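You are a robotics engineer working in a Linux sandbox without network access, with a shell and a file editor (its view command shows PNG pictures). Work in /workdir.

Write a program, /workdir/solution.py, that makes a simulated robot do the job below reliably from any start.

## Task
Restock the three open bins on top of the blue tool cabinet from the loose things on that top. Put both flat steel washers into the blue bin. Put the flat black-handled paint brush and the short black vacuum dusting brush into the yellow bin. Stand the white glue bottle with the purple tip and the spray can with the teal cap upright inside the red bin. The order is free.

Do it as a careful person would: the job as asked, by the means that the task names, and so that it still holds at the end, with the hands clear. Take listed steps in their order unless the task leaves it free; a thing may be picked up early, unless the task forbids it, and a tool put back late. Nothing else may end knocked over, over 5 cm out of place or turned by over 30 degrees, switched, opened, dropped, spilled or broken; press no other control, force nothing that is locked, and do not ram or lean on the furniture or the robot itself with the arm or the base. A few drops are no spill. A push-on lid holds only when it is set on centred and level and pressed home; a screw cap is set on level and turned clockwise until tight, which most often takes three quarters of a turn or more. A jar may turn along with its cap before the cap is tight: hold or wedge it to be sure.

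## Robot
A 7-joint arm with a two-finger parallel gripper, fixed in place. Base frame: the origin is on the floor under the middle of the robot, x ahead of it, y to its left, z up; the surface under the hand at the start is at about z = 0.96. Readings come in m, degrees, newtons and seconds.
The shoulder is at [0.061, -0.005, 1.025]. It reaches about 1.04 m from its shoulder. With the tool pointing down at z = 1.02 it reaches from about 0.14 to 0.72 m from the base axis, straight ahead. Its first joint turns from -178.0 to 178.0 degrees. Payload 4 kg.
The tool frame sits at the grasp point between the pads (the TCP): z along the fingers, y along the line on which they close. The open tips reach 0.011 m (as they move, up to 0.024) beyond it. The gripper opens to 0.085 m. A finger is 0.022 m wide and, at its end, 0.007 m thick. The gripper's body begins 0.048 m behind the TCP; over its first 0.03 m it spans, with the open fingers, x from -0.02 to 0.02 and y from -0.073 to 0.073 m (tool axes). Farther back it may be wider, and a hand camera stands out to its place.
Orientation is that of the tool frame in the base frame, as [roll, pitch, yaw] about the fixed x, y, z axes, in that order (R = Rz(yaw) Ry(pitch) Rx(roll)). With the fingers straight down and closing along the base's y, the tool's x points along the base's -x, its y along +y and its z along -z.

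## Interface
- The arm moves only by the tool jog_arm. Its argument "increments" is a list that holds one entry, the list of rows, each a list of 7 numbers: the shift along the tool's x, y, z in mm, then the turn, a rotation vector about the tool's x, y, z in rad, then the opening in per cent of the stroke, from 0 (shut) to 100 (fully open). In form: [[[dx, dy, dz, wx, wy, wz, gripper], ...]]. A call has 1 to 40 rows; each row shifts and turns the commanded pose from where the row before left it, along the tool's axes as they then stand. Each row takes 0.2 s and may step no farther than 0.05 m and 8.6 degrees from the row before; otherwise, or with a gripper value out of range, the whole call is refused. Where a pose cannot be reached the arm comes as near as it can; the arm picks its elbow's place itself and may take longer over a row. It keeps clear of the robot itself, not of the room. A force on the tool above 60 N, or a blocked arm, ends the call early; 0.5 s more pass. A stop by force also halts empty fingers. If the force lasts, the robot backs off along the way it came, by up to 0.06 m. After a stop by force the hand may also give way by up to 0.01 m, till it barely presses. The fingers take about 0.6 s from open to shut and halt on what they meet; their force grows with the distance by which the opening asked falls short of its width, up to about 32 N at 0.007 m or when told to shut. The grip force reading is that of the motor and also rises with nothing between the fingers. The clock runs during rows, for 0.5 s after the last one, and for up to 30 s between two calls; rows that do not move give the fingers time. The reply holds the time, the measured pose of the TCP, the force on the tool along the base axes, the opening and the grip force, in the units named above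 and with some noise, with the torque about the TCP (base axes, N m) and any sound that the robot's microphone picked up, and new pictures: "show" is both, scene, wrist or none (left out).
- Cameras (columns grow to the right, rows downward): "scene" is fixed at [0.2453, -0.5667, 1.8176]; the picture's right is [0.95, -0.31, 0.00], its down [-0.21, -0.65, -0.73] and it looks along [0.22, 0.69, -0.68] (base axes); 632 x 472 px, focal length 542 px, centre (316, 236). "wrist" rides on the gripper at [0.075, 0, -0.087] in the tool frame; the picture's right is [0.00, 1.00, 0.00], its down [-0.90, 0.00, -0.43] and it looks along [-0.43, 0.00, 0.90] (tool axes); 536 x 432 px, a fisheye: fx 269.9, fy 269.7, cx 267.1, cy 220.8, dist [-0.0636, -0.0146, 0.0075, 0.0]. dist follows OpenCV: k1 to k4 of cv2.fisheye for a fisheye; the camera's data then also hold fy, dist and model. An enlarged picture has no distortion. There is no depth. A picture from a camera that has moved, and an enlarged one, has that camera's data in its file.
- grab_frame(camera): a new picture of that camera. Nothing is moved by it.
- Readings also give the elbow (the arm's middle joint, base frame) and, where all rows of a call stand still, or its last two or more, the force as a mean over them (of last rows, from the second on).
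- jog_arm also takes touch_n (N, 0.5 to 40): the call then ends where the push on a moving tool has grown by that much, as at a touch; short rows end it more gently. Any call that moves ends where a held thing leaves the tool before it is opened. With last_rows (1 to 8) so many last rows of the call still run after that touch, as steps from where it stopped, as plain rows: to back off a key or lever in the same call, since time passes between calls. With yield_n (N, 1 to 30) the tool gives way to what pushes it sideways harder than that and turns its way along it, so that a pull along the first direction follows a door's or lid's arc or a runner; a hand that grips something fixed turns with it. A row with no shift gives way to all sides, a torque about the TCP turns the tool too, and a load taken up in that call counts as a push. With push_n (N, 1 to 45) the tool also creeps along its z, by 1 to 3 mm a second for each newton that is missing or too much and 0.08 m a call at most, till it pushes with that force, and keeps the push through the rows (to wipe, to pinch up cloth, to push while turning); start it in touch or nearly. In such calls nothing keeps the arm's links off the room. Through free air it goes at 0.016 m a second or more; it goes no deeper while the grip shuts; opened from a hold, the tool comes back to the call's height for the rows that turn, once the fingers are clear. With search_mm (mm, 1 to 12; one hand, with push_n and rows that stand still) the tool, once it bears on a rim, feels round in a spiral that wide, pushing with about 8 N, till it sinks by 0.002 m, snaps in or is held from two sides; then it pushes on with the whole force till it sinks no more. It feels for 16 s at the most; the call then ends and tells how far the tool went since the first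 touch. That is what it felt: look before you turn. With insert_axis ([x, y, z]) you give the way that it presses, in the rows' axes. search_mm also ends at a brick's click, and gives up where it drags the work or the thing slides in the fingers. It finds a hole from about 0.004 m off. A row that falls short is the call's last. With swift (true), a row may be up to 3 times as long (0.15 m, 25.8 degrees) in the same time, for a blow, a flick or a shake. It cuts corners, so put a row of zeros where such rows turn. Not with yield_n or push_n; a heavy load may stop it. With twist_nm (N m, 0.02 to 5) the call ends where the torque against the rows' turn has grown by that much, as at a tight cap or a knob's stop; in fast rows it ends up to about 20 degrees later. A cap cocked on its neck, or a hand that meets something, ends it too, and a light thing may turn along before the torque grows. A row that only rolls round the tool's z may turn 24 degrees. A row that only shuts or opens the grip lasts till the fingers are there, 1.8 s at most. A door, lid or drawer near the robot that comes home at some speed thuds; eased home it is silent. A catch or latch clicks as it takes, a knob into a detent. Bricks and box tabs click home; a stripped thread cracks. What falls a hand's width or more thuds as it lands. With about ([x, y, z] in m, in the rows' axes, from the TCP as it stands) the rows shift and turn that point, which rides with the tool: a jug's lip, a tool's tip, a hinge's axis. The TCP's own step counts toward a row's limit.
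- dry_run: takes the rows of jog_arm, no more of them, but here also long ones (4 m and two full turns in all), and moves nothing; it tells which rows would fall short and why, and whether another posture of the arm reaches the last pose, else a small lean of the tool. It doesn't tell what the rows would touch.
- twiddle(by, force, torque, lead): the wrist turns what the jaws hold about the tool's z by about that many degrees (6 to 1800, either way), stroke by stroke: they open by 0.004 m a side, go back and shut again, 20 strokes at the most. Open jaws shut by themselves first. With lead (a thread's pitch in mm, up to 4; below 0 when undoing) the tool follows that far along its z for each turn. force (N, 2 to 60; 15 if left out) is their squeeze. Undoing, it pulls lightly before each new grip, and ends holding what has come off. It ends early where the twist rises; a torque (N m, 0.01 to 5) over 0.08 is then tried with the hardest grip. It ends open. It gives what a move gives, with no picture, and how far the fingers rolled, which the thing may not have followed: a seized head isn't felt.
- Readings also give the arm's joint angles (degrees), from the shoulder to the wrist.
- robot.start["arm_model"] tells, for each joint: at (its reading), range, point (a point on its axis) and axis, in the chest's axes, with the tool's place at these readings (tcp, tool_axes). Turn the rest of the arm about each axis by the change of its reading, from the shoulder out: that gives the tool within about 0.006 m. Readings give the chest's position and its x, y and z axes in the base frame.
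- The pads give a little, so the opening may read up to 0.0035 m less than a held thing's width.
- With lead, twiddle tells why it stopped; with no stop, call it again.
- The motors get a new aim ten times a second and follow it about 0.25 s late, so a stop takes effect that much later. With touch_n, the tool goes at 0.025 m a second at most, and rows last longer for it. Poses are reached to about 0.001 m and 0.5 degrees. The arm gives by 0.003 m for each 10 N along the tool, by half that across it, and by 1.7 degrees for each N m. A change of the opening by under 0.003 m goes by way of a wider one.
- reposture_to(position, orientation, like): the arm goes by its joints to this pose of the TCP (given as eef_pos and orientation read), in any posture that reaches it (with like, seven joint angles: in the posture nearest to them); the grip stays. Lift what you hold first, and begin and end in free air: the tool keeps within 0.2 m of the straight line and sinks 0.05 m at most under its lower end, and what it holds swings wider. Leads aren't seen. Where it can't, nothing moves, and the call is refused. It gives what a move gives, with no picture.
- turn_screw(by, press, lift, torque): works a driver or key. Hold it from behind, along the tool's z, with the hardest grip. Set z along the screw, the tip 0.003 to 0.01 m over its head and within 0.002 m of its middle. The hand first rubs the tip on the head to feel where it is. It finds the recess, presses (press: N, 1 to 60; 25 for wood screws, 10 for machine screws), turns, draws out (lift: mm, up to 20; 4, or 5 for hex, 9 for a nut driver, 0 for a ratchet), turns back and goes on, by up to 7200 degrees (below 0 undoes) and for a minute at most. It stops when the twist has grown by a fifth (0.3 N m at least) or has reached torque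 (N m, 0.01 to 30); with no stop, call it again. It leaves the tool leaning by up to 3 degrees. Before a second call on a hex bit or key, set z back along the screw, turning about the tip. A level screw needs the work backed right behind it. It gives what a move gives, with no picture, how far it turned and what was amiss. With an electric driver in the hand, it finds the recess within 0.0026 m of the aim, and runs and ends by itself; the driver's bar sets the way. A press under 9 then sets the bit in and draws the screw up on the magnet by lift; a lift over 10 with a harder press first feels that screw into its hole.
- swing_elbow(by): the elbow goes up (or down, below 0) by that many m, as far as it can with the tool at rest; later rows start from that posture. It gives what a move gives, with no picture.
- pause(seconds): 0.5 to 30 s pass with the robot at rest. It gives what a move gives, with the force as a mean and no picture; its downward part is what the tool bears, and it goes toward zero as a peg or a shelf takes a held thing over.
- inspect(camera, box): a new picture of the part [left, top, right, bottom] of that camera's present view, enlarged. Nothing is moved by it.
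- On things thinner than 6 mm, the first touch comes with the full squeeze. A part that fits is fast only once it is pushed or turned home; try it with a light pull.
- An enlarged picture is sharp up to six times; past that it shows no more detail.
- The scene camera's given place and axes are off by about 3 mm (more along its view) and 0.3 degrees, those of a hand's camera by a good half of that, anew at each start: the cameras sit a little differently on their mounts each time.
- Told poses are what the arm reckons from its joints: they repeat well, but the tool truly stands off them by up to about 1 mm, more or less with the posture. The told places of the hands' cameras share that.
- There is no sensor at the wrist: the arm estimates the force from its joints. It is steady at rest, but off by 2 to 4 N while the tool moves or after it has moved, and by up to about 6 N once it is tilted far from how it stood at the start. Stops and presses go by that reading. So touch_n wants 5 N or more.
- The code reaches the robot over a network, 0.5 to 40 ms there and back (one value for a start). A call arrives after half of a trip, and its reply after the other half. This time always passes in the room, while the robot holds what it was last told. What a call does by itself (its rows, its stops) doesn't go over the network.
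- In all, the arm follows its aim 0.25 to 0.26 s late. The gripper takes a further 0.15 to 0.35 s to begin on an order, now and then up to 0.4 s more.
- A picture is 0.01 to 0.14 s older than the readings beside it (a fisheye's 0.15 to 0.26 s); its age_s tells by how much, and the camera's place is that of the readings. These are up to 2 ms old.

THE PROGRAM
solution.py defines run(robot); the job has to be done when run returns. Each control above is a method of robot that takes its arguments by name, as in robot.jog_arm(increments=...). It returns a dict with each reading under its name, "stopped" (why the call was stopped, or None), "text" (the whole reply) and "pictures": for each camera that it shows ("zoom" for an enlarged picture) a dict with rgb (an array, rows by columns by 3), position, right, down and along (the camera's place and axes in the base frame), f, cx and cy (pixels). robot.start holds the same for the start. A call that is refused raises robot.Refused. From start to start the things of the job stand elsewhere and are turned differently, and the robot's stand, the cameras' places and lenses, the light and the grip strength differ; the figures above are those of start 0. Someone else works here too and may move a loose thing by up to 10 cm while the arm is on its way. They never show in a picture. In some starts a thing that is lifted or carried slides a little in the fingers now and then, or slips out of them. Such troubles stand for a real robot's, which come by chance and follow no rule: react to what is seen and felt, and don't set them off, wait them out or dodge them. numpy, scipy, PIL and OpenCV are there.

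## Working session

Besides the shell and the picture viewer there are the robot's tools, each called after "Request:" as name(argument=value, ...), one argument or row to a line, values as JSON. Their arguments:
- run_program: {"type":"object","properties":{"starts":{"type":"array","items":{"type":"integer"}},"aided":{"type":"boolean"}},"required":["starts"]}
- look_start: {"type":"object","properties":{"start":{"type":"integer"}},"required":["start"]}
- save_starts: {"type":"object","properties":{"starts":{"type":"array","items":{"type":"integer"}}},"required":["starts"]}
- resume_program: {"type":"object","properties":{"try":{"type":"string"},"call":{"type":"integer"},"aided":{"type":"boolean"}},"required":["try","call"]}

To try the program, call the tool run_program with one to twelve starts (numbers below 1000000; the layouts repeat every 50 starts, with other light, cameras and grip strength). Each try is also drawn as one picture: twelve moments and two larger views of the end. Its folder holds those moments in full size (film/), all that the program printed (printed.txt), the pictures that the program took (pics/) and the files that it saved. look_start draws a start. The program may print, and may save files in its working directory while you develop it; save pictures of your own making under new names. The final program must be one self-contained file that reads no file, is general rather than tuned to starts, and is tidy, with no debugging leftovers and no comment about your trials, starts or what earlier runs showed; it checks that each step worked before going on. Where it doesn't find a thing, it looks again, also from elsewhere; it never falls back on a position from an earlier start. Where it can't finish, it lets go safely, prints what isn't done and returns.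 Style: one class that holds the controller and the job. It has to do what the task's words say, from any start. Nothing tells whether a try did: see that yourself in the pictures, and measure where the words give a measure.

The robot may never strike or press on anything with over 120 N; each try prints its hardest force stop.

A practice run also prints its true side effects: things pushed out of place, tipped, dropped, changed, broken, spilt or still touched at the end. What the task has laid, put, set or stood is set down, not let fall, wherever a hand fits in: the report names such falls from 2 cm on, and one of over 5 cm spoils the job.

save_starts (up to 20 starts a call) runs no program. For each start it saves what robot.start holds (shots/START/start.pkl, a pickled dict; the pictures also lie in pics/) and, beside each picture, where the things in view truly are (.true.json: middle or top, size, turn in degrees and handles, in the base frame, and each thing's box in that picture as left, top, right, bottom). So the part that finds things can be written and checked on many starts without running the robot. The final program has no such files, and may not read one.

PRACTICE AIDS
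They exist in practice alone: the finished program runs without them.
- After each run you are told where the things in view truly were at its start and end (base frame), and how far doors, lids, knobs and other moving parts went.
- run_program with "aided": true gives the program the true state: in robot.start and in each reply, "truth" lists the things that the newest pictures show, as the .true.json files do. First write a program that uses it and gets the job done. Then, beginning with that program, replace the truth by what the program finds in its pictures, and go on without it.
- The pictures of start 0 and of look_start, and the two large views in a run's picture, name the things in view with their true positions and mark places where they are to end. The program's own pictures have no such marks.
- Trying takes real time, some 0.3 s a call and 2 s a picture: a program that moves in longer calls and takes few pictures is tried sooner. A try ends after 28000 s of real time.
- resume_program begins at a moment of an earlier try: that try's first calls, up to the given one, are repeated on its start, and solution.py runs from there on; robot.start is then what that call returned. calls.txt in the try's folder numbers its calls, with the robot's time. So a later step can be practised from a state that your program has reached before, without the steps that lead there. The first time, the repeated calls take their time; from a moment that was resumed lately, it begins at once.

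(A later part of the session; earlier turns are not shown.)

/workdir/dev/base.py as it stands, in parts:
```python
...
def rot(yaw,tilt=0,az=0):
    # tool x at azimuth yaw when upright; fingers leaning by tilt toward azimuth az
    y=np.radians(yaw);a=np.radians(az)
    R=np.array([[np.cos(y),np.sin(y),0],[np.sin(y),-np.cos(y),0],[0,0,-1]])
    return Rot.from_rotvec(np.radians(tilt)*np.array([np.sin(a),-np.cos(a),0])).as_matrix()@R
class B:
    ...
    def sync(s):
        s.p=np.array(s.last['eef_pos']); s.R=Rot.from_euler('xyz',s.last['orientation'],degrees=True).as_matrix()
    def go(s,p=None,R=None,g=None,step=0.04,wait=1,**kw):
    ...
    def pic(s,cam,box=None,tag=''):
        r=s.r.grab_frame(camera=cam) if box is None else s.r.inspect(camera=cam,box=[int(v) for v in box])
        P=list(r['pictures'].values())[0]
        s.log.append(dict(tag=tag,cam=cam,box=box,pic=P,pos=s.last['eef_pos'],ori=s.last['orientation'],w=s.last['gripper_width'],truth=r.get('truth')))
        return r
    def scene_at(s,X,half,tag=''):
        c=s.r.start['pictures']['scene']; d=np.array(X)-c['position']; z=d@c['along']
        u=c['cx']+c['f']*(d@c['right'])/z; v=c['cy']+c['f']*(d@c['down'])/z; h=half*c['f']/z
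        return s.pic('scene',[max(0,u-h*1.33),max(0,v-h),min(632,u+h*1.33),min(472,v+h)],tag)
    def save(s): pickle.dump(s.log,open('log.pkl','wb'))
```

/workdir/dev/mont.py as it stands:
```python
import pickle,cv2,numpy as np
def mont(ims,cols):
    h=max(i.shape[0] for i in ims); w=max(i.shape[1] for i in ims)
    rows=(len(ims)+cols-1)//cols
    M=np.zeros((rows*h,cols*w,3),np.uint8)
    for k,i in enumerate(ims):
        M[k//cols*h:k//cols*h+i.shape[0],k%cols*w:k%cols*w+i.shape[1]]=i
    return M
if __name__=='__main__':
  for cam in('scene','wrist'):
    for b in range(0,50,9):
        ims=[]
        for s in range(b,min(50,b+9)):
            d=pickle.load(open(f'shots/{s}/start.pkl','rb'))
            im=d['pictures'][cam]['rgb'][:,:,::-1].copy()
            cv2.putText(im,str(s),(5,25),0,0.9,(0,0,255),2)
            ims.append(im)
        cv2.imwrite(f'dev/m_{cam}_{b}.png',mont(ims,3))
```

View /workdir/dev/v.png

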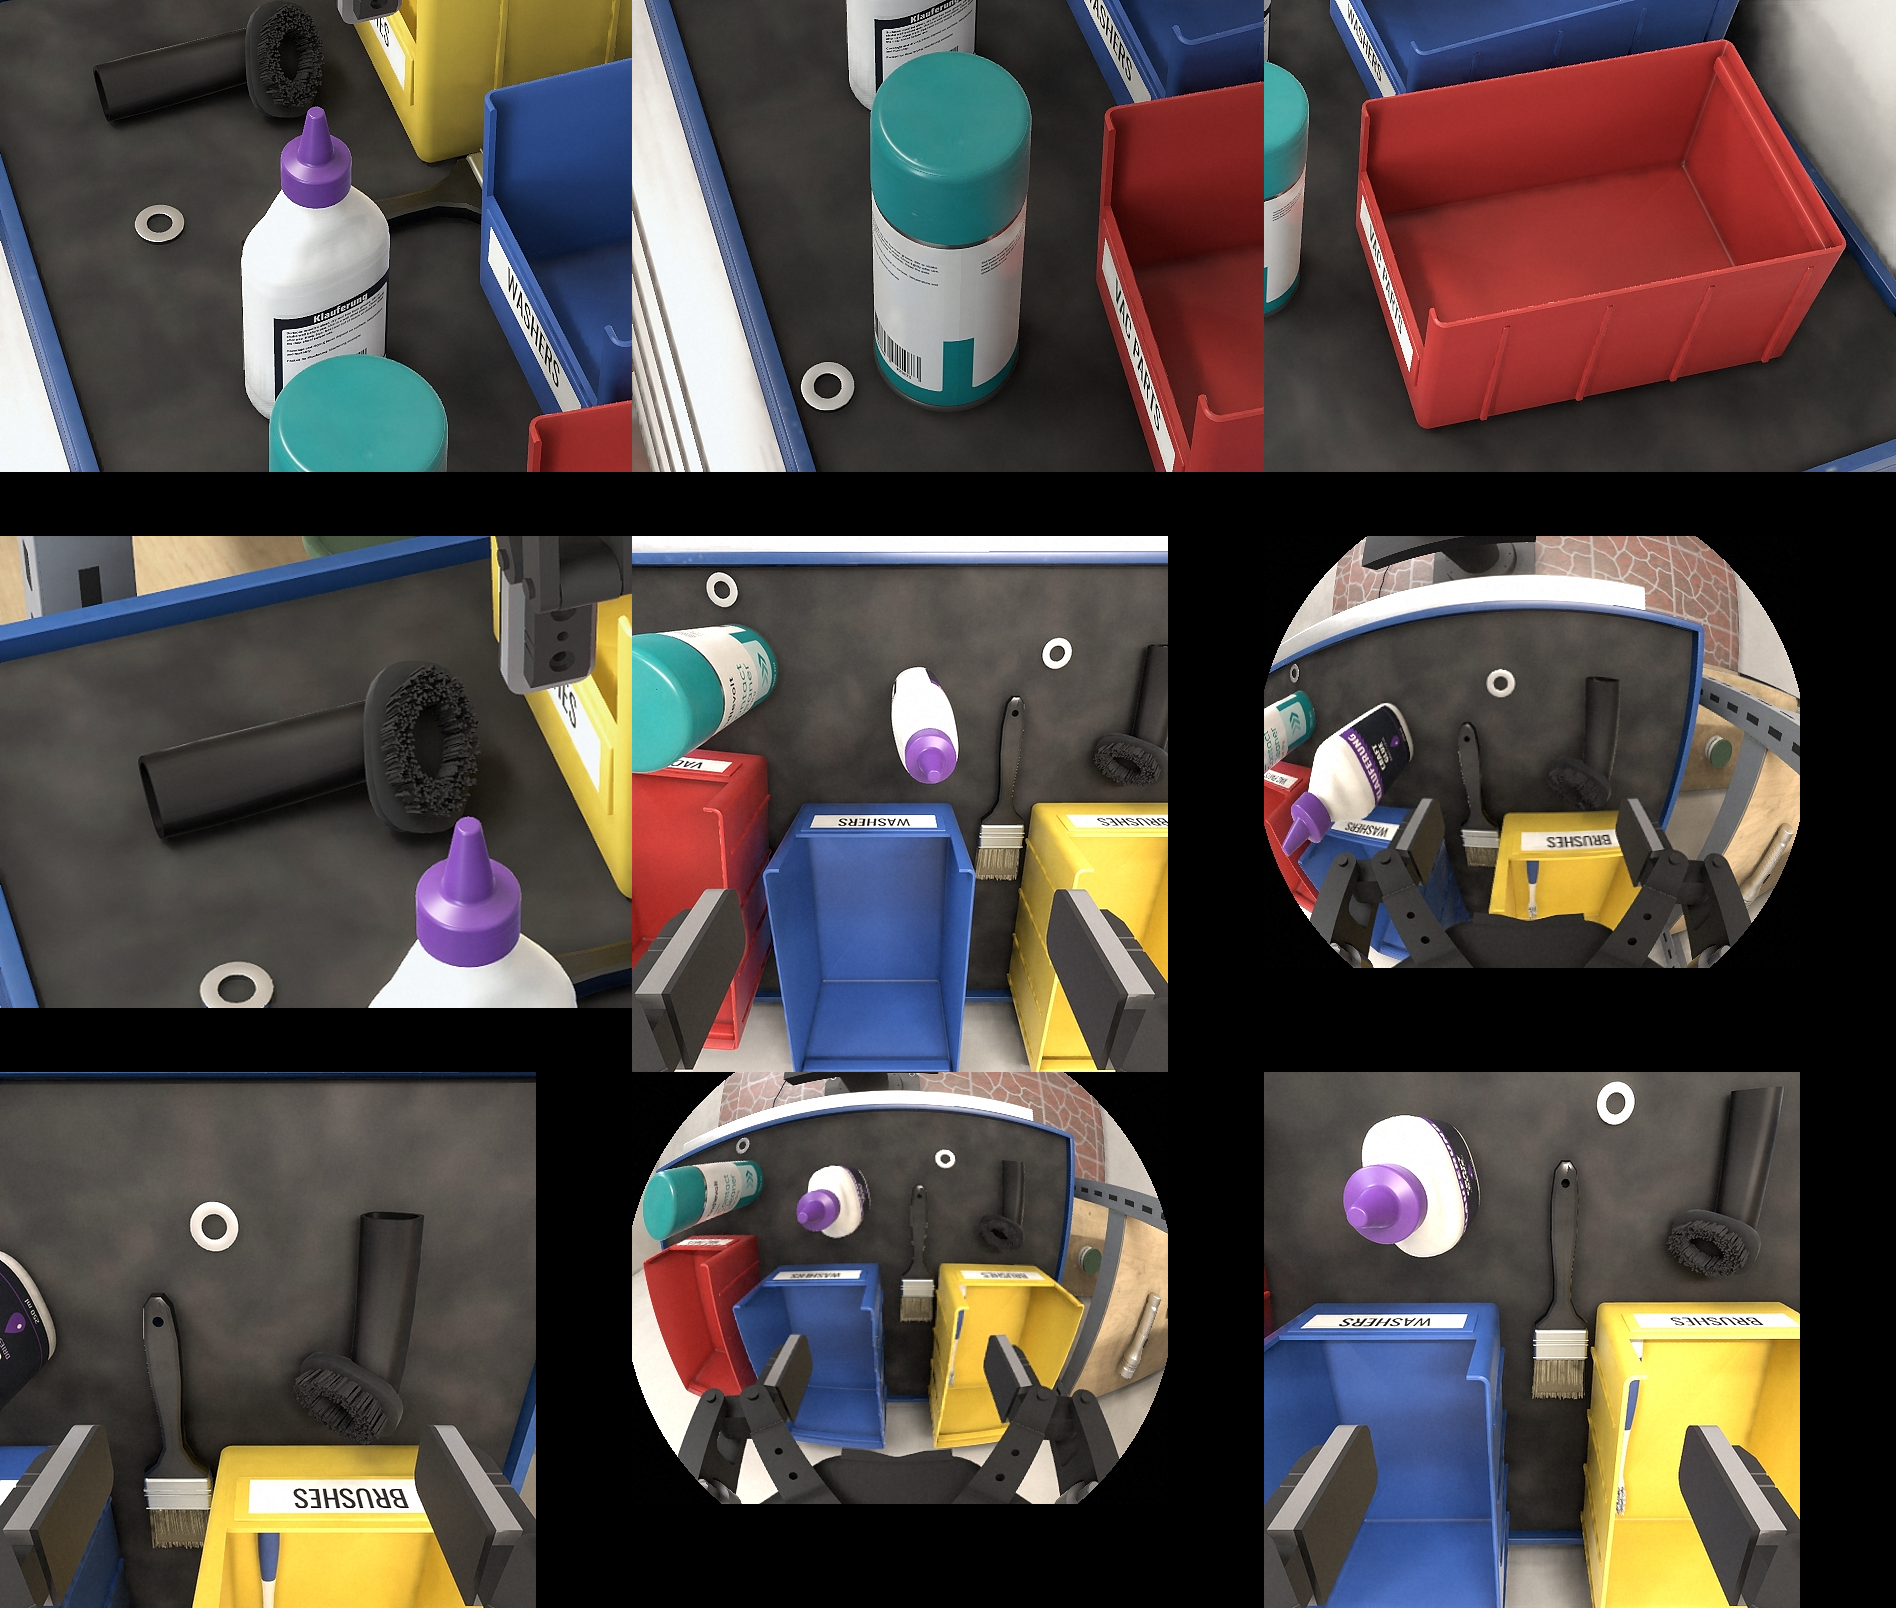

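```bash
cd /workdir; cat dev/base.py - > solution.py <<'E'
def run(robot):
    b=B(robot)
    c=robot.start['pictures']['scene']['position']
    M=np.array([0.52,0.0,1.30]); los=M-c; los/=np.linalg.norm(los)
    z=np.array([0.6,0.5,-0.6]); z-=los*(z@los); z/=np.linalg.norm(z); print(z)
    def pose(y):
        R=np.column_stack([np.cross(y,z),y,z]); p=M+0.08*z
        b.last=robot.reposture_to(position=p.tolist(),orientation=Rot.from_matrix(R).as_euler('xyz',degrees=True).tolist(),like=[0,20,0,70,0,70,0]); b.sync(); print(b.last['text'])
    b.go([0.42,-0.04,1.27],rot(180,20,0))
    pose(los); b.scene_at(M,0.13,'side')
    b.go(g=0,wait=6); b.scene_at(M,0.13,'side0')
    b.pic('wrist')
    y=np.cross(z,los)
    pose(y); b.scene_at(M,0.13,'front0')
    b.go(g=35,wait=6); b.scene_at(M,0.13,'front35');b.pic('wrist')
    b.go(g=100,wait=6); b.scene_at(M,0.13,'front100');b.pic('wrist')
    pose(-y); b.scene_at(M,0.13,'back100')
    b.save()
E
```

```text
(no output)
```

Request:
run_program(
  starts=[3],
  aided=true,
)

```text
start 3: the program ran to its end; ended at 35 s after 16 calls; force stops 0; side effects: none; picture: runs/005_start3/film.png
truly, at the start (base frame, m): washer middle [0.571, -0.008, 0.961], turned -129.0 degrees; parts bin middle [0.757, 0.08, 1.022], turned -90.0 degrees; washer middle [0.469, 0.083, 0.961], turned 88.0 degrees; black-handled paint brush middle [0.631, 0.2, 0.966], turned -90.0 degrees; parts bin middle [0.757, 0.3, 1.022], turned -90.0 degrees; black dusting brush attachment middle [0.558, 0.302, 0.979], turned -87.0 degrees; glue bottle middle [0.503, -0.012, 1.047], turned 139.0 degrees; contact cleaner can middle [0.52, -0.146, 1.041], turned -5.0 degrees; lid middle [0.52, -0.146, 1.113], turned -5.0 degrees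; parts bin middle [0.706, -0.174, 1.022], turned 91.0 degrees
truly, at the end (base frame, m): washer middle [0.571, -0.008, 0.961], turned -129.0 degrees; parts bin middle [0.757, 0.08, 1.022], turned -90.0 degrees; washer middle [0.469, 0.083, 0.961], turned 88.0 degrees; black-handled paint brush middle [0.631, 0.2, 0.966], turned -90.0 degrees; parts bin middle [0.757, 0.3, 1.022], turned -90.0 degrees; black dusting brush attachment middle [0.558, 0.302, 0.979], turned -87.0 degrees; glue bottle middle [0.503, -0.012, 1.047], turned 139.0 degrees; contact cleaner can middle [0.52, -0.146, 1.041], turned -5.0 degrees; lid middle [0.52, -0.146, 1.113], turned -5.0 degrees; parts bin middle [0.706, -0.174, 1.022], turned 91.0 degrees; toothbrush middle [0.755, 0.258, 0.972], turned 0.0 degrees; top tool cabinet drawer middle [0.558, 0.08, 0.841], slid to 0.0 (shut 0.0, open 0.375)
truly, parts that move: top tool cabinet drawer slides from 0 (shut) to 375 (open) mm: 0 at the start, 0 to 0 on the way, 0 at the end
[ 0.46507668  0.78522923 -0.40880158]
go [ 0.42 -0.04  1.27] -> [0.4199, -0.0398, 1.2699] [180.0, 20.1, 179.8] F [0.2, 0.5, -1.1] w 0.085 0.1 q [20.8, -6.1, 24.9, 73.7, 1.1, 91.8, -175.5] t 1.8 None
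clock: 13.7
eef_pos: [0.5573, 0.0624, 1.2671]
orientation: [-122.9, -41.6, -7.6]
force: [1.7, 2.1, -0.8]
wrist_torque: [-0.36, -0.26, -0.37]
gripper_width: 0.085
finger_force: 0.0
joint angles: [-59.2, 15.9, -42.6, 85.5, -56.3, 73.8, 47.4]
elbow: [0.1109, -0.099, 1.4312]
chest position: [-0.0, 0.0, 1.0248]
chest axes: [[1.0, 0.0, 0.0], [0.0, 1.0, 0.0], [0.0, 0.0, 1.0]]
go [0.5573 0.0624 1.2671] -> [0.5573, 0.0625, 1.2671] [-122.9, -41.6, -7.6] F [1.1, 2.5, -0.1] w 0.0 36.3 q [-59.2, 15.9, -42.6, 85.5, -56.3, 73.8, 47.4] t 16.5 None
clock: 21.7
eef_pos: [0.5571, 0.0629, 1.2668]
orientation: [-121.7, 38.5, -51.8]
force: [2.9, 2.2, -1.7]
wrist_torque: [-0.15, -0.32, -0.22]
gripper_width: 0.0
finger_force: 36.0
joint angles: [-51.6, 14.1, -32.0, 85.4, -59.2, 76.7, -40.9]
elbow: [0.1169, -0.0819, 1.4339]
chest position: [-0.0, 0.0, 1.0248]
chest axes: [[1.0, 0.0, 0.0], [0.0, 1.0, 0.0], [0.0, 0.0, 1.0]]
go [0.5571 0.0629 1.2668] -> [0.5572, 0.0629, 1.2669] [-121.8, 39.0, -51.9] F [1.6, 2.8, -1.6] w 0.03 0.0 q [-51.6, 14.3, -32.0, 85.4, -59.3, 76.8, -41.2] t 24.1 None
go [0.5571 0.0629 1.2668] -> [0.5572, 0.0629, 1.2668] [-121.8, 39.0, -51.9] F [1.4, 2.6, -0.8] w 0.085 0.1 q [-51.6, 14.3, -32.0, 85.4, -59.2, 76.8, -41.2] t 27.1 None
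clock: 35.2
eef_pos: [0.5569, 0.0628, 1.2674]
orientation: [121.4, -38.8, 128.2]
force: [1.0, 1.8, -0.5]
wrist_torque: [-0.4, -0.14, -0.41]
gripper_width: 0.085
finger_force: 0.1
joint angles: [-75.8, 42.1, -97.5, 85.0, -8.7, 53.0, 103.9]
elbow: [0.1159, -0.272, 1.3409]
chest position: [-0.0, 0.0, 1.0248]
chest axes: [[1.0, 0.0, 0.0], [0.0, 1.0, 0.0], [0.0, 0.0, 1.0]]
```

```bash
cd /workdir; cat > dev/ortho.py <<'E'
import pickle,cv2,numpy as np,sys
from scipy.spatial.transform import Rotation as Rot
from mont import mont
def proj(c,X):
    d=X-c['position']; x=d@c['right'];y=d@c['down'];z=d@c['along']
    if c.get('model')=='fisheye':
        r=np.hypot(x,y)+1e-12; t=np.arctan2(r,z); k=c['dist']; td=t*(1+k[0]*t**2+k[1]*t**4+k[2]*t**6+k[3]*t**8)
        return np.stack([c['cx']+c['f']*td*x/r,c['cy']+c['fy']*td*y/r],-1)
    return np.stack([c['cx']+c['f']*x/z,c['cy']+c['f']*y/z],-1)
def plane(c,o,a,b,ar,br,res=0.0004,gam=0.6,grid=0.02):
    A=np.arange(ar[0],ar[1],res*np.sign(ar[1]-ar[0]));Bv=np.arange(br[0],br[1],res*np.sign(br[1]-br[0]))
    X=np.array(o)+A[None,:,None]*np.array(a)+Bv[:,None,None]*np.array(b)
    uv=(proj(c,X)-0.5).astype(np.float32)
    im=cv2.remap(c['rgb'][:,:,::-1].copy(),uv[...,0],uv[...,1],cv2.INTER_CUBIC)
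    im=((im/255.)**gam*255).astype(np.uint8); ov=im.copy()
    for g in np.arange(-50,51)*grid:
        i=np.argmin(abs(A-g))
        if abs(A[i]-g)<res: ov[:,i]=(0,255,0); cv2.putText(im,f'{g*1000:.0f}',(i-10,10),0,0.35,(0,0,255));cv2.putText(ov,f'{g*1000:.0f}',(i-10,10),0,0.35,(0,0,255))
        i=np.argmin(abs(Bv-g))
        if abs(Bv[i]-g)<res: ov[i]=(0,255,0); cv2.putText(im,f'{g*1000:.0f}',(0,i),0,0.35,(0,0,255));cv2.putText(ov,f'{g*1000:.0f}',(0,i),0,0.35,(0,0,255))
    return cv2.addWeighted(im,0.65,ov,0.35,0)
if __name__=='__main__':
    L=pickle.load(open('/workdir/runs/005_start3/log.pkl','rb')); ims=[]
    for e in L:
        if not e['tag']: continue
        R=Rot.from_euler('xyz',e['ori'],degrees=True).as_matrix()
        ims.append(plane(e['pic'],e['pos'],R[:,0] if 'side' in e['tag'] else R[:,1],R[:,2],(-0.11,0.14),(-0.24,0.04)))
    cv2.imwrite('/workdir/dev/v.png',mont(ims,3))
E
cd dev; python3 ortho.py
```

```text
(no output)
```

View /workdir/dev/v.png

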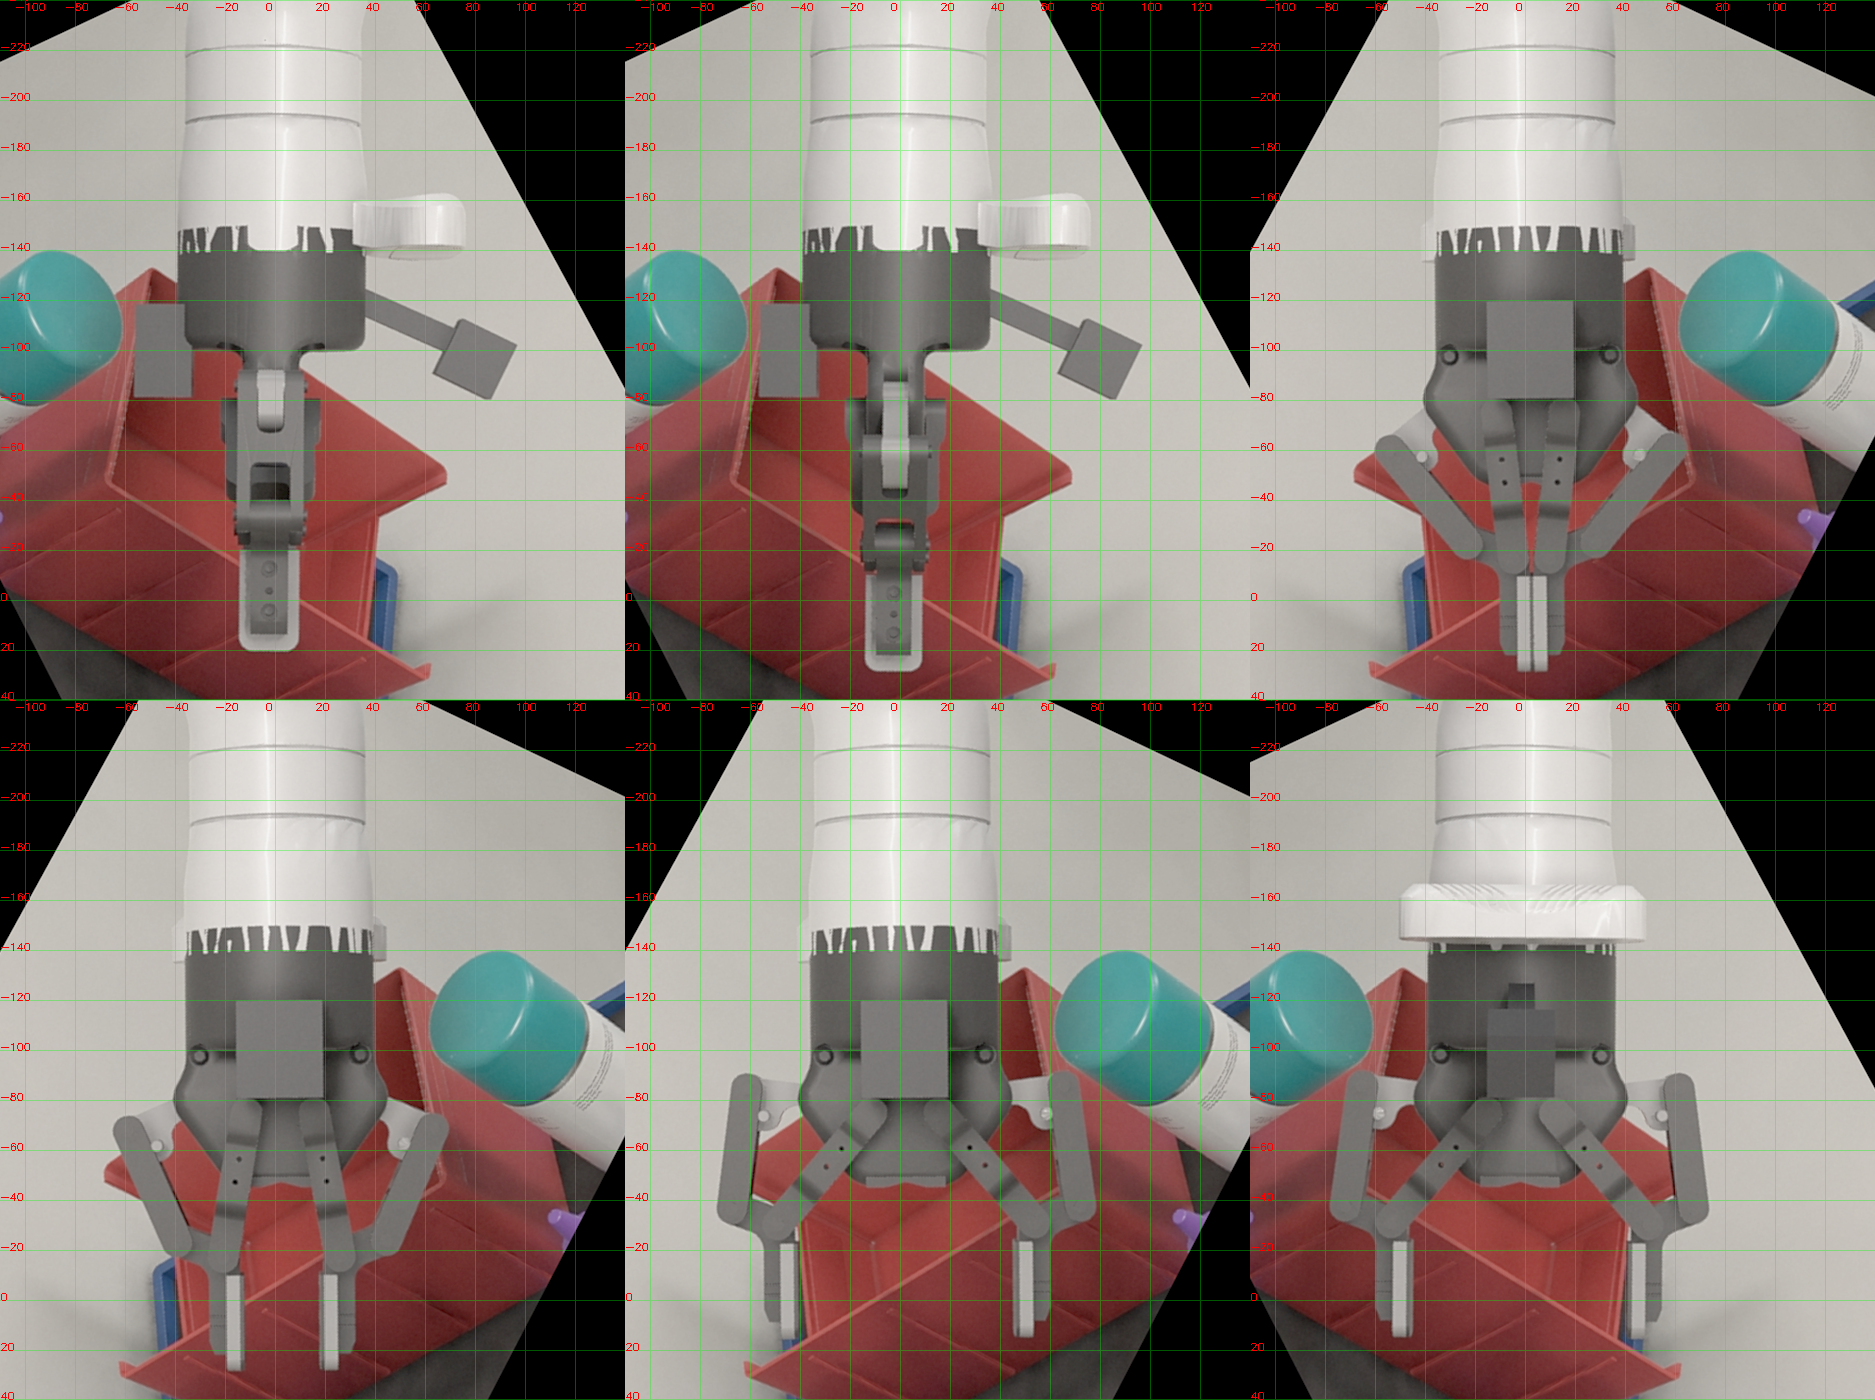

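```bash
cd /workdir; cat >> dev/base.py <<'E'
    def wrist_at(s,X,half,tag=''):
        c=s.r.start['pictures']['wrist']; R0=Rot.from_euler('xyz',s.r.start['orientation'],degrees=True).as_matrix()
        Xs=R0@(s.R.T@(np.array(X)-s.p))+s.r.start['eef_pos']
        d=Xs-c['position']; x=d@c['right'];y=d@c['down'];z=d@c['along']
        r=np.hypot(x,y)+1e-12; t=np.arctan2(r,z); k=c['dist']; td=t*(1+k[0]*t**2+k[1]*t**4+k[2]*t**6)
        u=c['cx']+c['f']*td*x/r; v=c['cy']+c['fy']*td*y/r; h=half*c['f']/np.linalg.norm(d)
        r=s.pic('wrist',[max(0,u-h),max(0,v-h),min(536,u+h),min(432,v+h)],tag)
        print(tag,u,v,h,{k:(v if k!='rgb' else v.shape) for k,v in r['pictures']['zoom'].items()})
E
cat dev/base.py - > solution.py <<'E'
def run(robot):
    b=B(robot)
    b.go([0.45,-0.02,1.25],rot(-90,20,0))
    b.go([0.558,0.10,1.2],rot(-90,45,90)); b.go([0.558,0.14,1.03]); b.wrist_at([0.558,0.202,0.98],0.075,'dside')
    b.go([0.558,0.10,1.2]); b.go([0.5,0.1,1.22],rot(-90,20,0)); b.go([0.527,0.202,1.2],rot(0,25,0)); b.wrist_at([0.558,0.202,0.98],0.075,'dtop')
    b.go([0.6,0.1,1.2]); b.wrist_at([0.631,0.1,0.97],0.1,'ptop')
    b.go([0.735,-0.02,1.2],rot(0,40,0)); b.wrist_at([0.757,-0.02,1.05],0.13,'btop'); b.pic('wrist')
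    b.go([0.47,-0.176,1.3],rot(0,25,0)); b.wrist_at([0.501,-0.176,1.05],0.05,'gtop'); b.pic('wrist')
    b.go([0.5,0.0,1.3]); b.pic('wrist'); b.go([0.5,0.0,1.22],rot(90,20,0)); b.go([0.47,-0.04,1.2],rot(104,45,-76)); b.go([0.467,-0.04,1.07]); b.wrist_at([0.501,-0.176,1.05],0.1,'gside')
    b.go([0.47,-0.04,1.2]); b.go([0.47,-0.02,1.2],rot(150,45,0)); b.go([0.5,-0.057,1.06]); b.wrist_at([0.64,-0.02,1.02],0.09,'bfront')
    b.save()
E
```

```text
(no output)
```

Request:
run_program(
  starts=[42],
  aided=true,
)

```text
start 42: the program ran to its end; ended at 34 s after 26 calls; force stops 0; side effects: none; picture: runs/006_start42/film.png
truly, at the start (base frame, m): washer middle [0.469, -0.013, 0.961], turned 12.0 degrees; parts bin middle [0.757, -0.02, 1.022], turned -90.0 degrees; washer middle [0.502, 0.058, 0.961], turned 41.0 degrees; black-handled paint brush middle [0.631, 0.1, 0.966], turned -90.0 degrees; parts bin middle [0.757, 0.2, 1.022], turned -90.0 degrees; black dusting brush attachment middle [0.558, 0.202, 0.979], turned -87.0 degrees; glue bottle middle [0.501, -0.176, 1.047], turned -166.0 degrees; parts bin top [0.757, -0.24, 0.964], turned -90.0 degrees; contact cleaner can middle [0.57, -0.288, 1.041], turned -154.0 degrees; lid middle [0.57, -0.288, 1.113], turned -154.0 degrees
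truly, at the end (base frame, m): washer middle [0.469, -0.013, 0.961], turned 12.0 degrees; parts bin middle [0.757, -0.02, 1.022], turned -90.0 degrees; washer middle [0.502, 0.058, 0.961], turned 41.0 degrees; black-handled paint brush middle [0.631, 0.1, 0.966], turned -90.0 degrees; parts bin middle [0.757, 0.2, 1.022], turned -90.0 degrees; black dusting brush attachment middle [0.558, 0.202, 0.979], turned -87.0 degrees; glue bottle middle [0.501, -0.176, 1.047], turned -166.0 degrees; contact cleaner can middle [0.57, -0.288, 1.041], turned -154.0 degrees; top tool cabinet drawer middle [0.558, -0.02, 0.841], slid to 0.0 (shut 0.0, open 0.375); lid middle [0.57, -0.288, 1.113], turned -154.0 degrees; parts bin middle [0.757, -0.24, 1.022], turned -90.0 degrees; toothbrush middle [0.755, 0.158, 0.972], turned 0.0 degrees; second tool cabinet drawer middle [0.558, -0.02, 0.694], slid to 0.0 (shut 0.0, open 0.375)
truly, parts that move: top tool cabinet drawer slides from 0 (shut) to 375 (open) mm: 0 at the start, 0 to 0 on the way, 0 at the end; second tool cabinet drawer slides from 0 (shut) to 375 (open) mm: 0 at the start, 0 to 0 on the way, 0 at the end
2  ,  1.3156]), 'right': array([ 4.0e-04, -1.0e+00,  1.9e-03]), 'down': array([-9.683e-01, -9.000e-04, -2.498e-01]), 'along': array([ 0.2498, -0.0018, -0.9683]), 'f': 383.3, 'cx': 269.5, 'cy': 156.2, 'age_s': 0.193, 'rgb': (536, 536, 3)}
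go [ 0.47  -0.176  1.3  ] -> [0.4688, -0.1755, 1.3003] [179.9, -25.3, -0.1] F [1.3, 0.5, 0.3] w 0.0853 0.1 q [-54.5, 7.5, -27.9, 57.4, -7.8, 93.3, 25.4] t 20.0 None
gtop 266.83124274171956 218.61045085570893 37.36431447316545 {'position': array([ 0.4991, -0.1754,  1.4116]), 'right': array([-2.1e-03, -1.0e+00,  1.0e-04]), 'down': array([-1.    ,  0.0021,  0.0041]), 'along': array([-4.1e-03, -1.0e-04, -1.0e+00]), 'f': 1899.0, 'cx': 272.3, 'cy': 288.3, 'age_s': 0.175, 'rgb': (536, 536, 3)}
go [0.5 0.  1.3] -> [0.4997, 0.0007, 1.3] [179.9, -25.1, -0.1] F [-0.4, -0.7, 0.4] w 0.0853 0.2 q [-31.9, 5.2, -37.3, 60.2, 5.2, 90.5, -3.4] t 21.9 None
go [0.5  0.   1.22] -> [0.4997, 0.0006, 1.2203] [160.0, -0.2, 90.1] F [0.7, -0.3, -0.4] w 0.0853 0.0 q [-41.3, 6.8, -48.0, 72.9, 6.8, 82.5, 84.8] t 25.0 None
go [ 0.47 -0.04  1.2 ] -> [0.4695, -0.0397, 1.1999] [179.7, 45.0, 103.8] F [0.0, 1.0, -0.6] w 0.0853 0.0 q [-8.7, 16.2, -47.1, 81.1, 54.0, 104.7, 71.1] t 27.1 None
go [ 0.467 -0.04   1.07 ] -> [0.4666, -0.0393, 1.0699] [179.7, 45.0, 103.8] F [0.8, -1.1, 0.8] w 0.0853 0.1 q [-8.3, 21.9, -46.7, 100.1, 55.4, 91.4, 52.2] t 28.7 None
gside 266.9057031663446 282.18469528854257 105.05286509978745 {'position': array([0.4386, 0.0724, 1.0785]), 'right': array([0.9702, 0.2421, 0.0035]), 'down': array([ 0.0777, -0.3253,  0.9425]), 'along': array([ 0.2293, -0.9141, -0.3344]), 'f': 528.9, 'cx': 271.2, 'cy': 101.6, 'age_s': 0.177, 'rgb': (536, 536, 3)}
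go [ 0.47 -0.04  1.2 ] -> [0.4693, -0.0398, 1.2001] [179.7, 44.9, 103.7] F [-0.2, 1.7, -1.3] w 0.0853 0.0 q [-9.6, 16.5, -48.3, 81.0, 54.2, 105.0, 70.9] t 30.2 None
go [ 0.47 -0.02  1.2 ] -> [0.4689, -0.0197, 1.2001] [153.4, 37.7, 140.8] F [1.3, 0.2, 0.9] w 0.0853 0.0 q [4.5, -17.3, 7.0, 108.6, -0.2, 43.6, 153.1] t 32.6 None
go [ 0.5   -0.057  1.06 ] -> [0.4991, -0.0563, 1.0594] [153.4, 37.6, 140.8] F [2.0, -0.5, 0.5] w 0.0853 0.0 q [24.6, -7.9, 35.2, 128.0, -16.1, 14.9, 176.1] t 34.2 None
bfront 338.91885839294275 235.76022749365436 95.56328041081223 {'position': array([ 0.3911, -0.0189,  1.0757]), 'right': array([0.3533, 0.8653, 0.3555]), 'down': array([ 0.2493, -0.4533,  0.8558]), 'along': array([ 0.9017, -0.2137, -0.3759]), 'f': 586.1, 'cx': 57.3, 'cy': 220.4, 'age_s': 0.183, 'rgb': (536, 536, 3)}
```

```bash
cd /workdir/dev; grep ^go ../runs/006_start42/printed.txt | head -9; cat > o2.py <<'E'
from ortho import *
L={e['tag']:e['pic'] for e in pickle.load(open('/workdir/runs/006_start42/log.pkl','rb'))}
ex,ey,ez=np.eye(3)
a=np.radians(14); g=np.array([np.cos(a),np.sin(a),0]); g2=np.cross(ez,g)
k=dict(res=0.0003,grid=0.01)
A=np.vstack([plane(L['dside'],[0.558,0.202,0.96],ex,ez,(-0.1,0.1),(0.07,-0.02),**k),plane(L['dtop'],[0.558,0.202,0.978],ex,ey,(-0.1,0.1),(0.05,-0.05),**k)])
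Bb=np.vstack([plane(L['ptop'],[0.631,0.1,0.968],ex,ey,(-0.1,0.1),(0.04,-0.04),**k),plane(L['gtop'],[0.501,-0.176,1.06],g,g2,(-0.1,0.1),(0.05,-0.05),gam=1,**k)])
ims=[A,Bb,plane(L['gside'],[0.501,-0.176,0.96],g,ez,(-0.1,0.1),(0.19,-0.01),gam=1,**k),
 plane(L['btop'],[0.757,-0.02,1.085],ex,ey,(-0.135,0.135),(0.1,-0.1),res=0.0004,grid=0.01,gam=1),
 plane(L['btop'],[0.757,-0.02,0.964],ex,ey,(-0.135,0.135),(0.1,-0.1),res=0.0004,grid=0.01,gam=1),
 plane(L['bfront'],[0.6395,-0.02,0.96],ey,ez,(-0.1,0.1),(0.16,-0.02),gam=1,**k)]
cv2.imwrite('v.png',mont(ims,3))
E
python3 o2.py
```

```text
go [ 0.45 -0.02  1.25] -> [0.4504, -0.0195, 1.2498] [-160.1, 0.0, -89.9] F [0.8, -0.8, 0.3] w 0.0853 0.0 q [-22.0, -1.5, -16.8, 73.7, -2.2, 87.9, -85.2] t 3.1 None
go [0.558 0.1   1.2  ] -> [0.558, 0.0997, 1.1998] [180.0, 44.9, -90.0] F [-1.7, -1.1, -1.2] w 0.0853 0.2 q [-24.3, 29.7, -21.5, 57.1, -34.6, 97.9, -88.9] t 5.2 None
go [0.558 0.14  1.03 ] -> [0.5576, 0.1403, 1.0299] [179.9, 45.0, -90.0] F [-1.4, -1.0, 0.0] w 0.0853 0.0 q [-21.8, 33.4, -20.9, 83.3, -35.4, 72.4, -72.9] t 7.0 None
go [0.558 0.1   1.2  ] -> [0.5579, 0.1, 1.2001] [-180.0, 44.8, -90.0] F [-0.2, -2.1, -0.7] w 0.0853 0.0 q [-24.0, 29.7, -20.9, 57.0, -34.8, 98.1, -88.8] t 8.7 None
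go [0.5  0.1  1.22] -> [0.5002, 0.1007, 1.2201] [-160.1, 0.0, -90.1] F [-0.1, 0.0, 0.1] w 0.0853 0.1 q [0.7, 6.7, -18.8, 71.2, 8.6, 83.6, -108.7] t 10.8 None
go [0.527 0.202 1.2  ] -> [0.5264, 0.2024, 1.1998] [179.9, -24.9, -0.1] F [-0.3, -1.3, 0.5] w 0.0853 0.1 q [6.0, 13.8, -34.5, 70.2, 23.5, 78.8, -39.1] t 13.9 None
go [0.6 0.1 1.2] -> [0.5996, 0.1, 1.1998] [-180.0, -24.9, -0.2] F [0.3, -0.1, 0.5] w 0.0853 0.1 q [-6.4, 17.8, -30.9, 64.7, 18.5, 76.6, -22.2] t 15.6 None
go [ 0.735 -0.02   1.2  ] -> [0.7342, -0.0207, 1.2002] [179.8, -39.9, 0.2] F [0.3, -0.1, 0.0] w 0.0853 0.0 q [-18.4, 25.2, -28.3, 62.0, 16.9, 55.8, -7.7] t 17.5 None
go [ 0.47  -0.176  1.3  ] -> [0.4688, -0.1755, 1.3003] [179.9, -25.3, -0.1] F [1.3, 0.5, 0.3] w 0.0853 0.1 q [-54.5, 7.5, -27.9, 57.4, -7.8, 93.3, 25.4] t 20.0 None
```

View /workdir/dev/v.png

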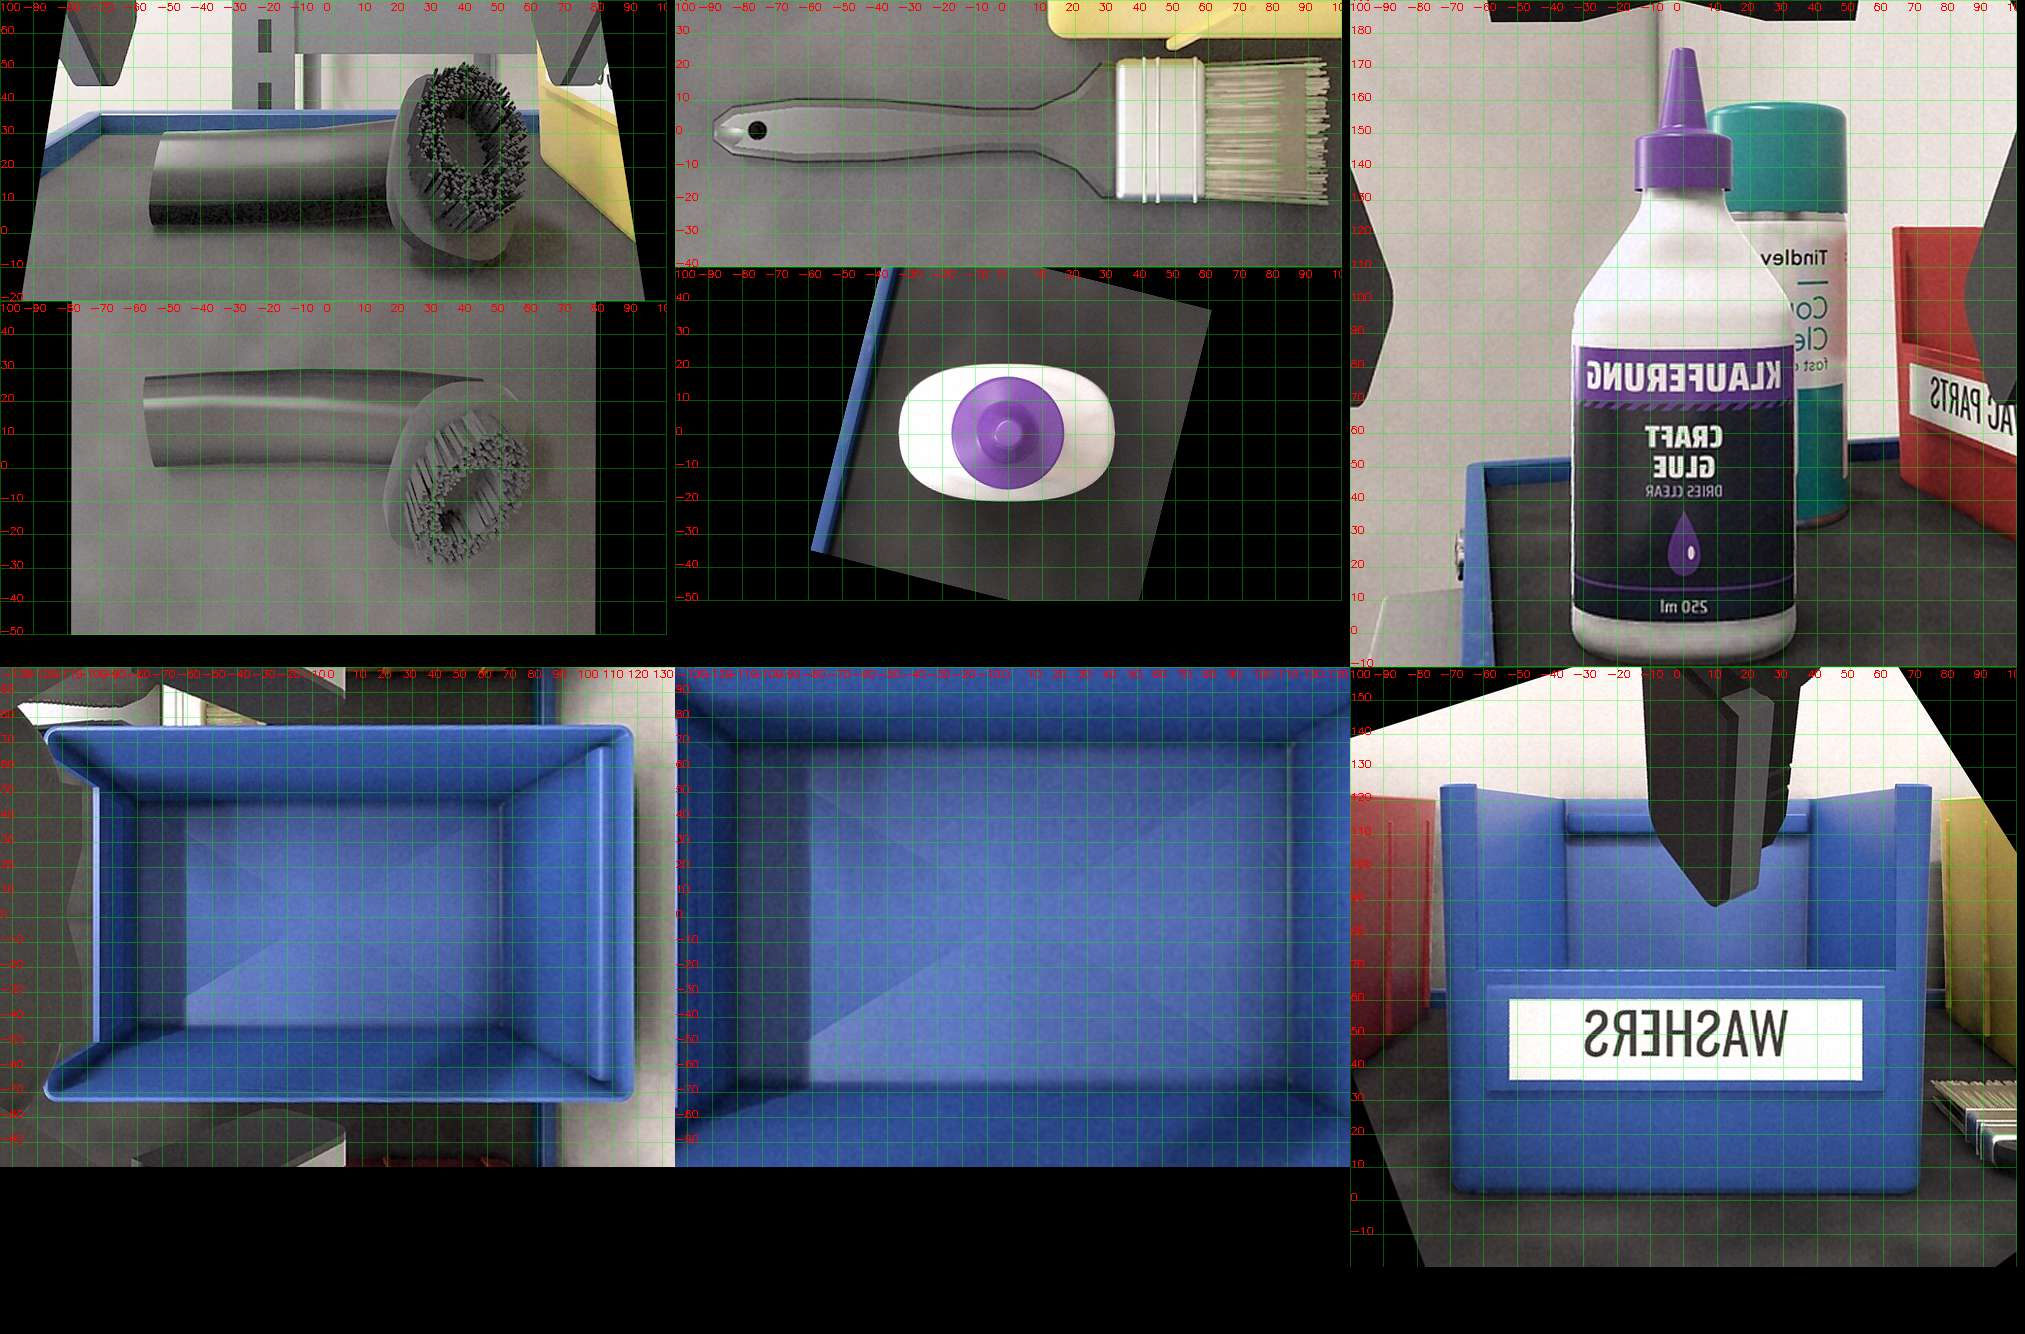

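```bash
cd /workdir; cat dev/base.py - > solution.py <<'E'
def run(robot):
    b=B(robot)
    s=1 if robot.start['joint angles'][6]>0 else -1
    T=robot.start['truth']; d=[t for t in T if 'dusting' in t['name']][0]['centre']
    cx,cy=d[0],d[1]-0.222
    p=np.array([0.48,0,1.30])
    b.go((b.p+p)/2,rot(90*s,15,0),wait=0); b.go(p,rot(0,25,0)); b.pic('wrist',tag='first')
    for k in (-1,0,1):
        b.go([cx-0.03,cy+0.21*k,1.24],wait=0); b.pic('wrist',tag='fish'); b.pic('wrist',[127,80,407,320],tag='zoom')
    b.go([cx+0.17,cy+0.21,1.2],rot(15,42,15),wait=0); b.pic('wrist',tag='yellow')
    b.pic('scene',tag='scene')
    b.save()
E
```

```text
(no output)
```

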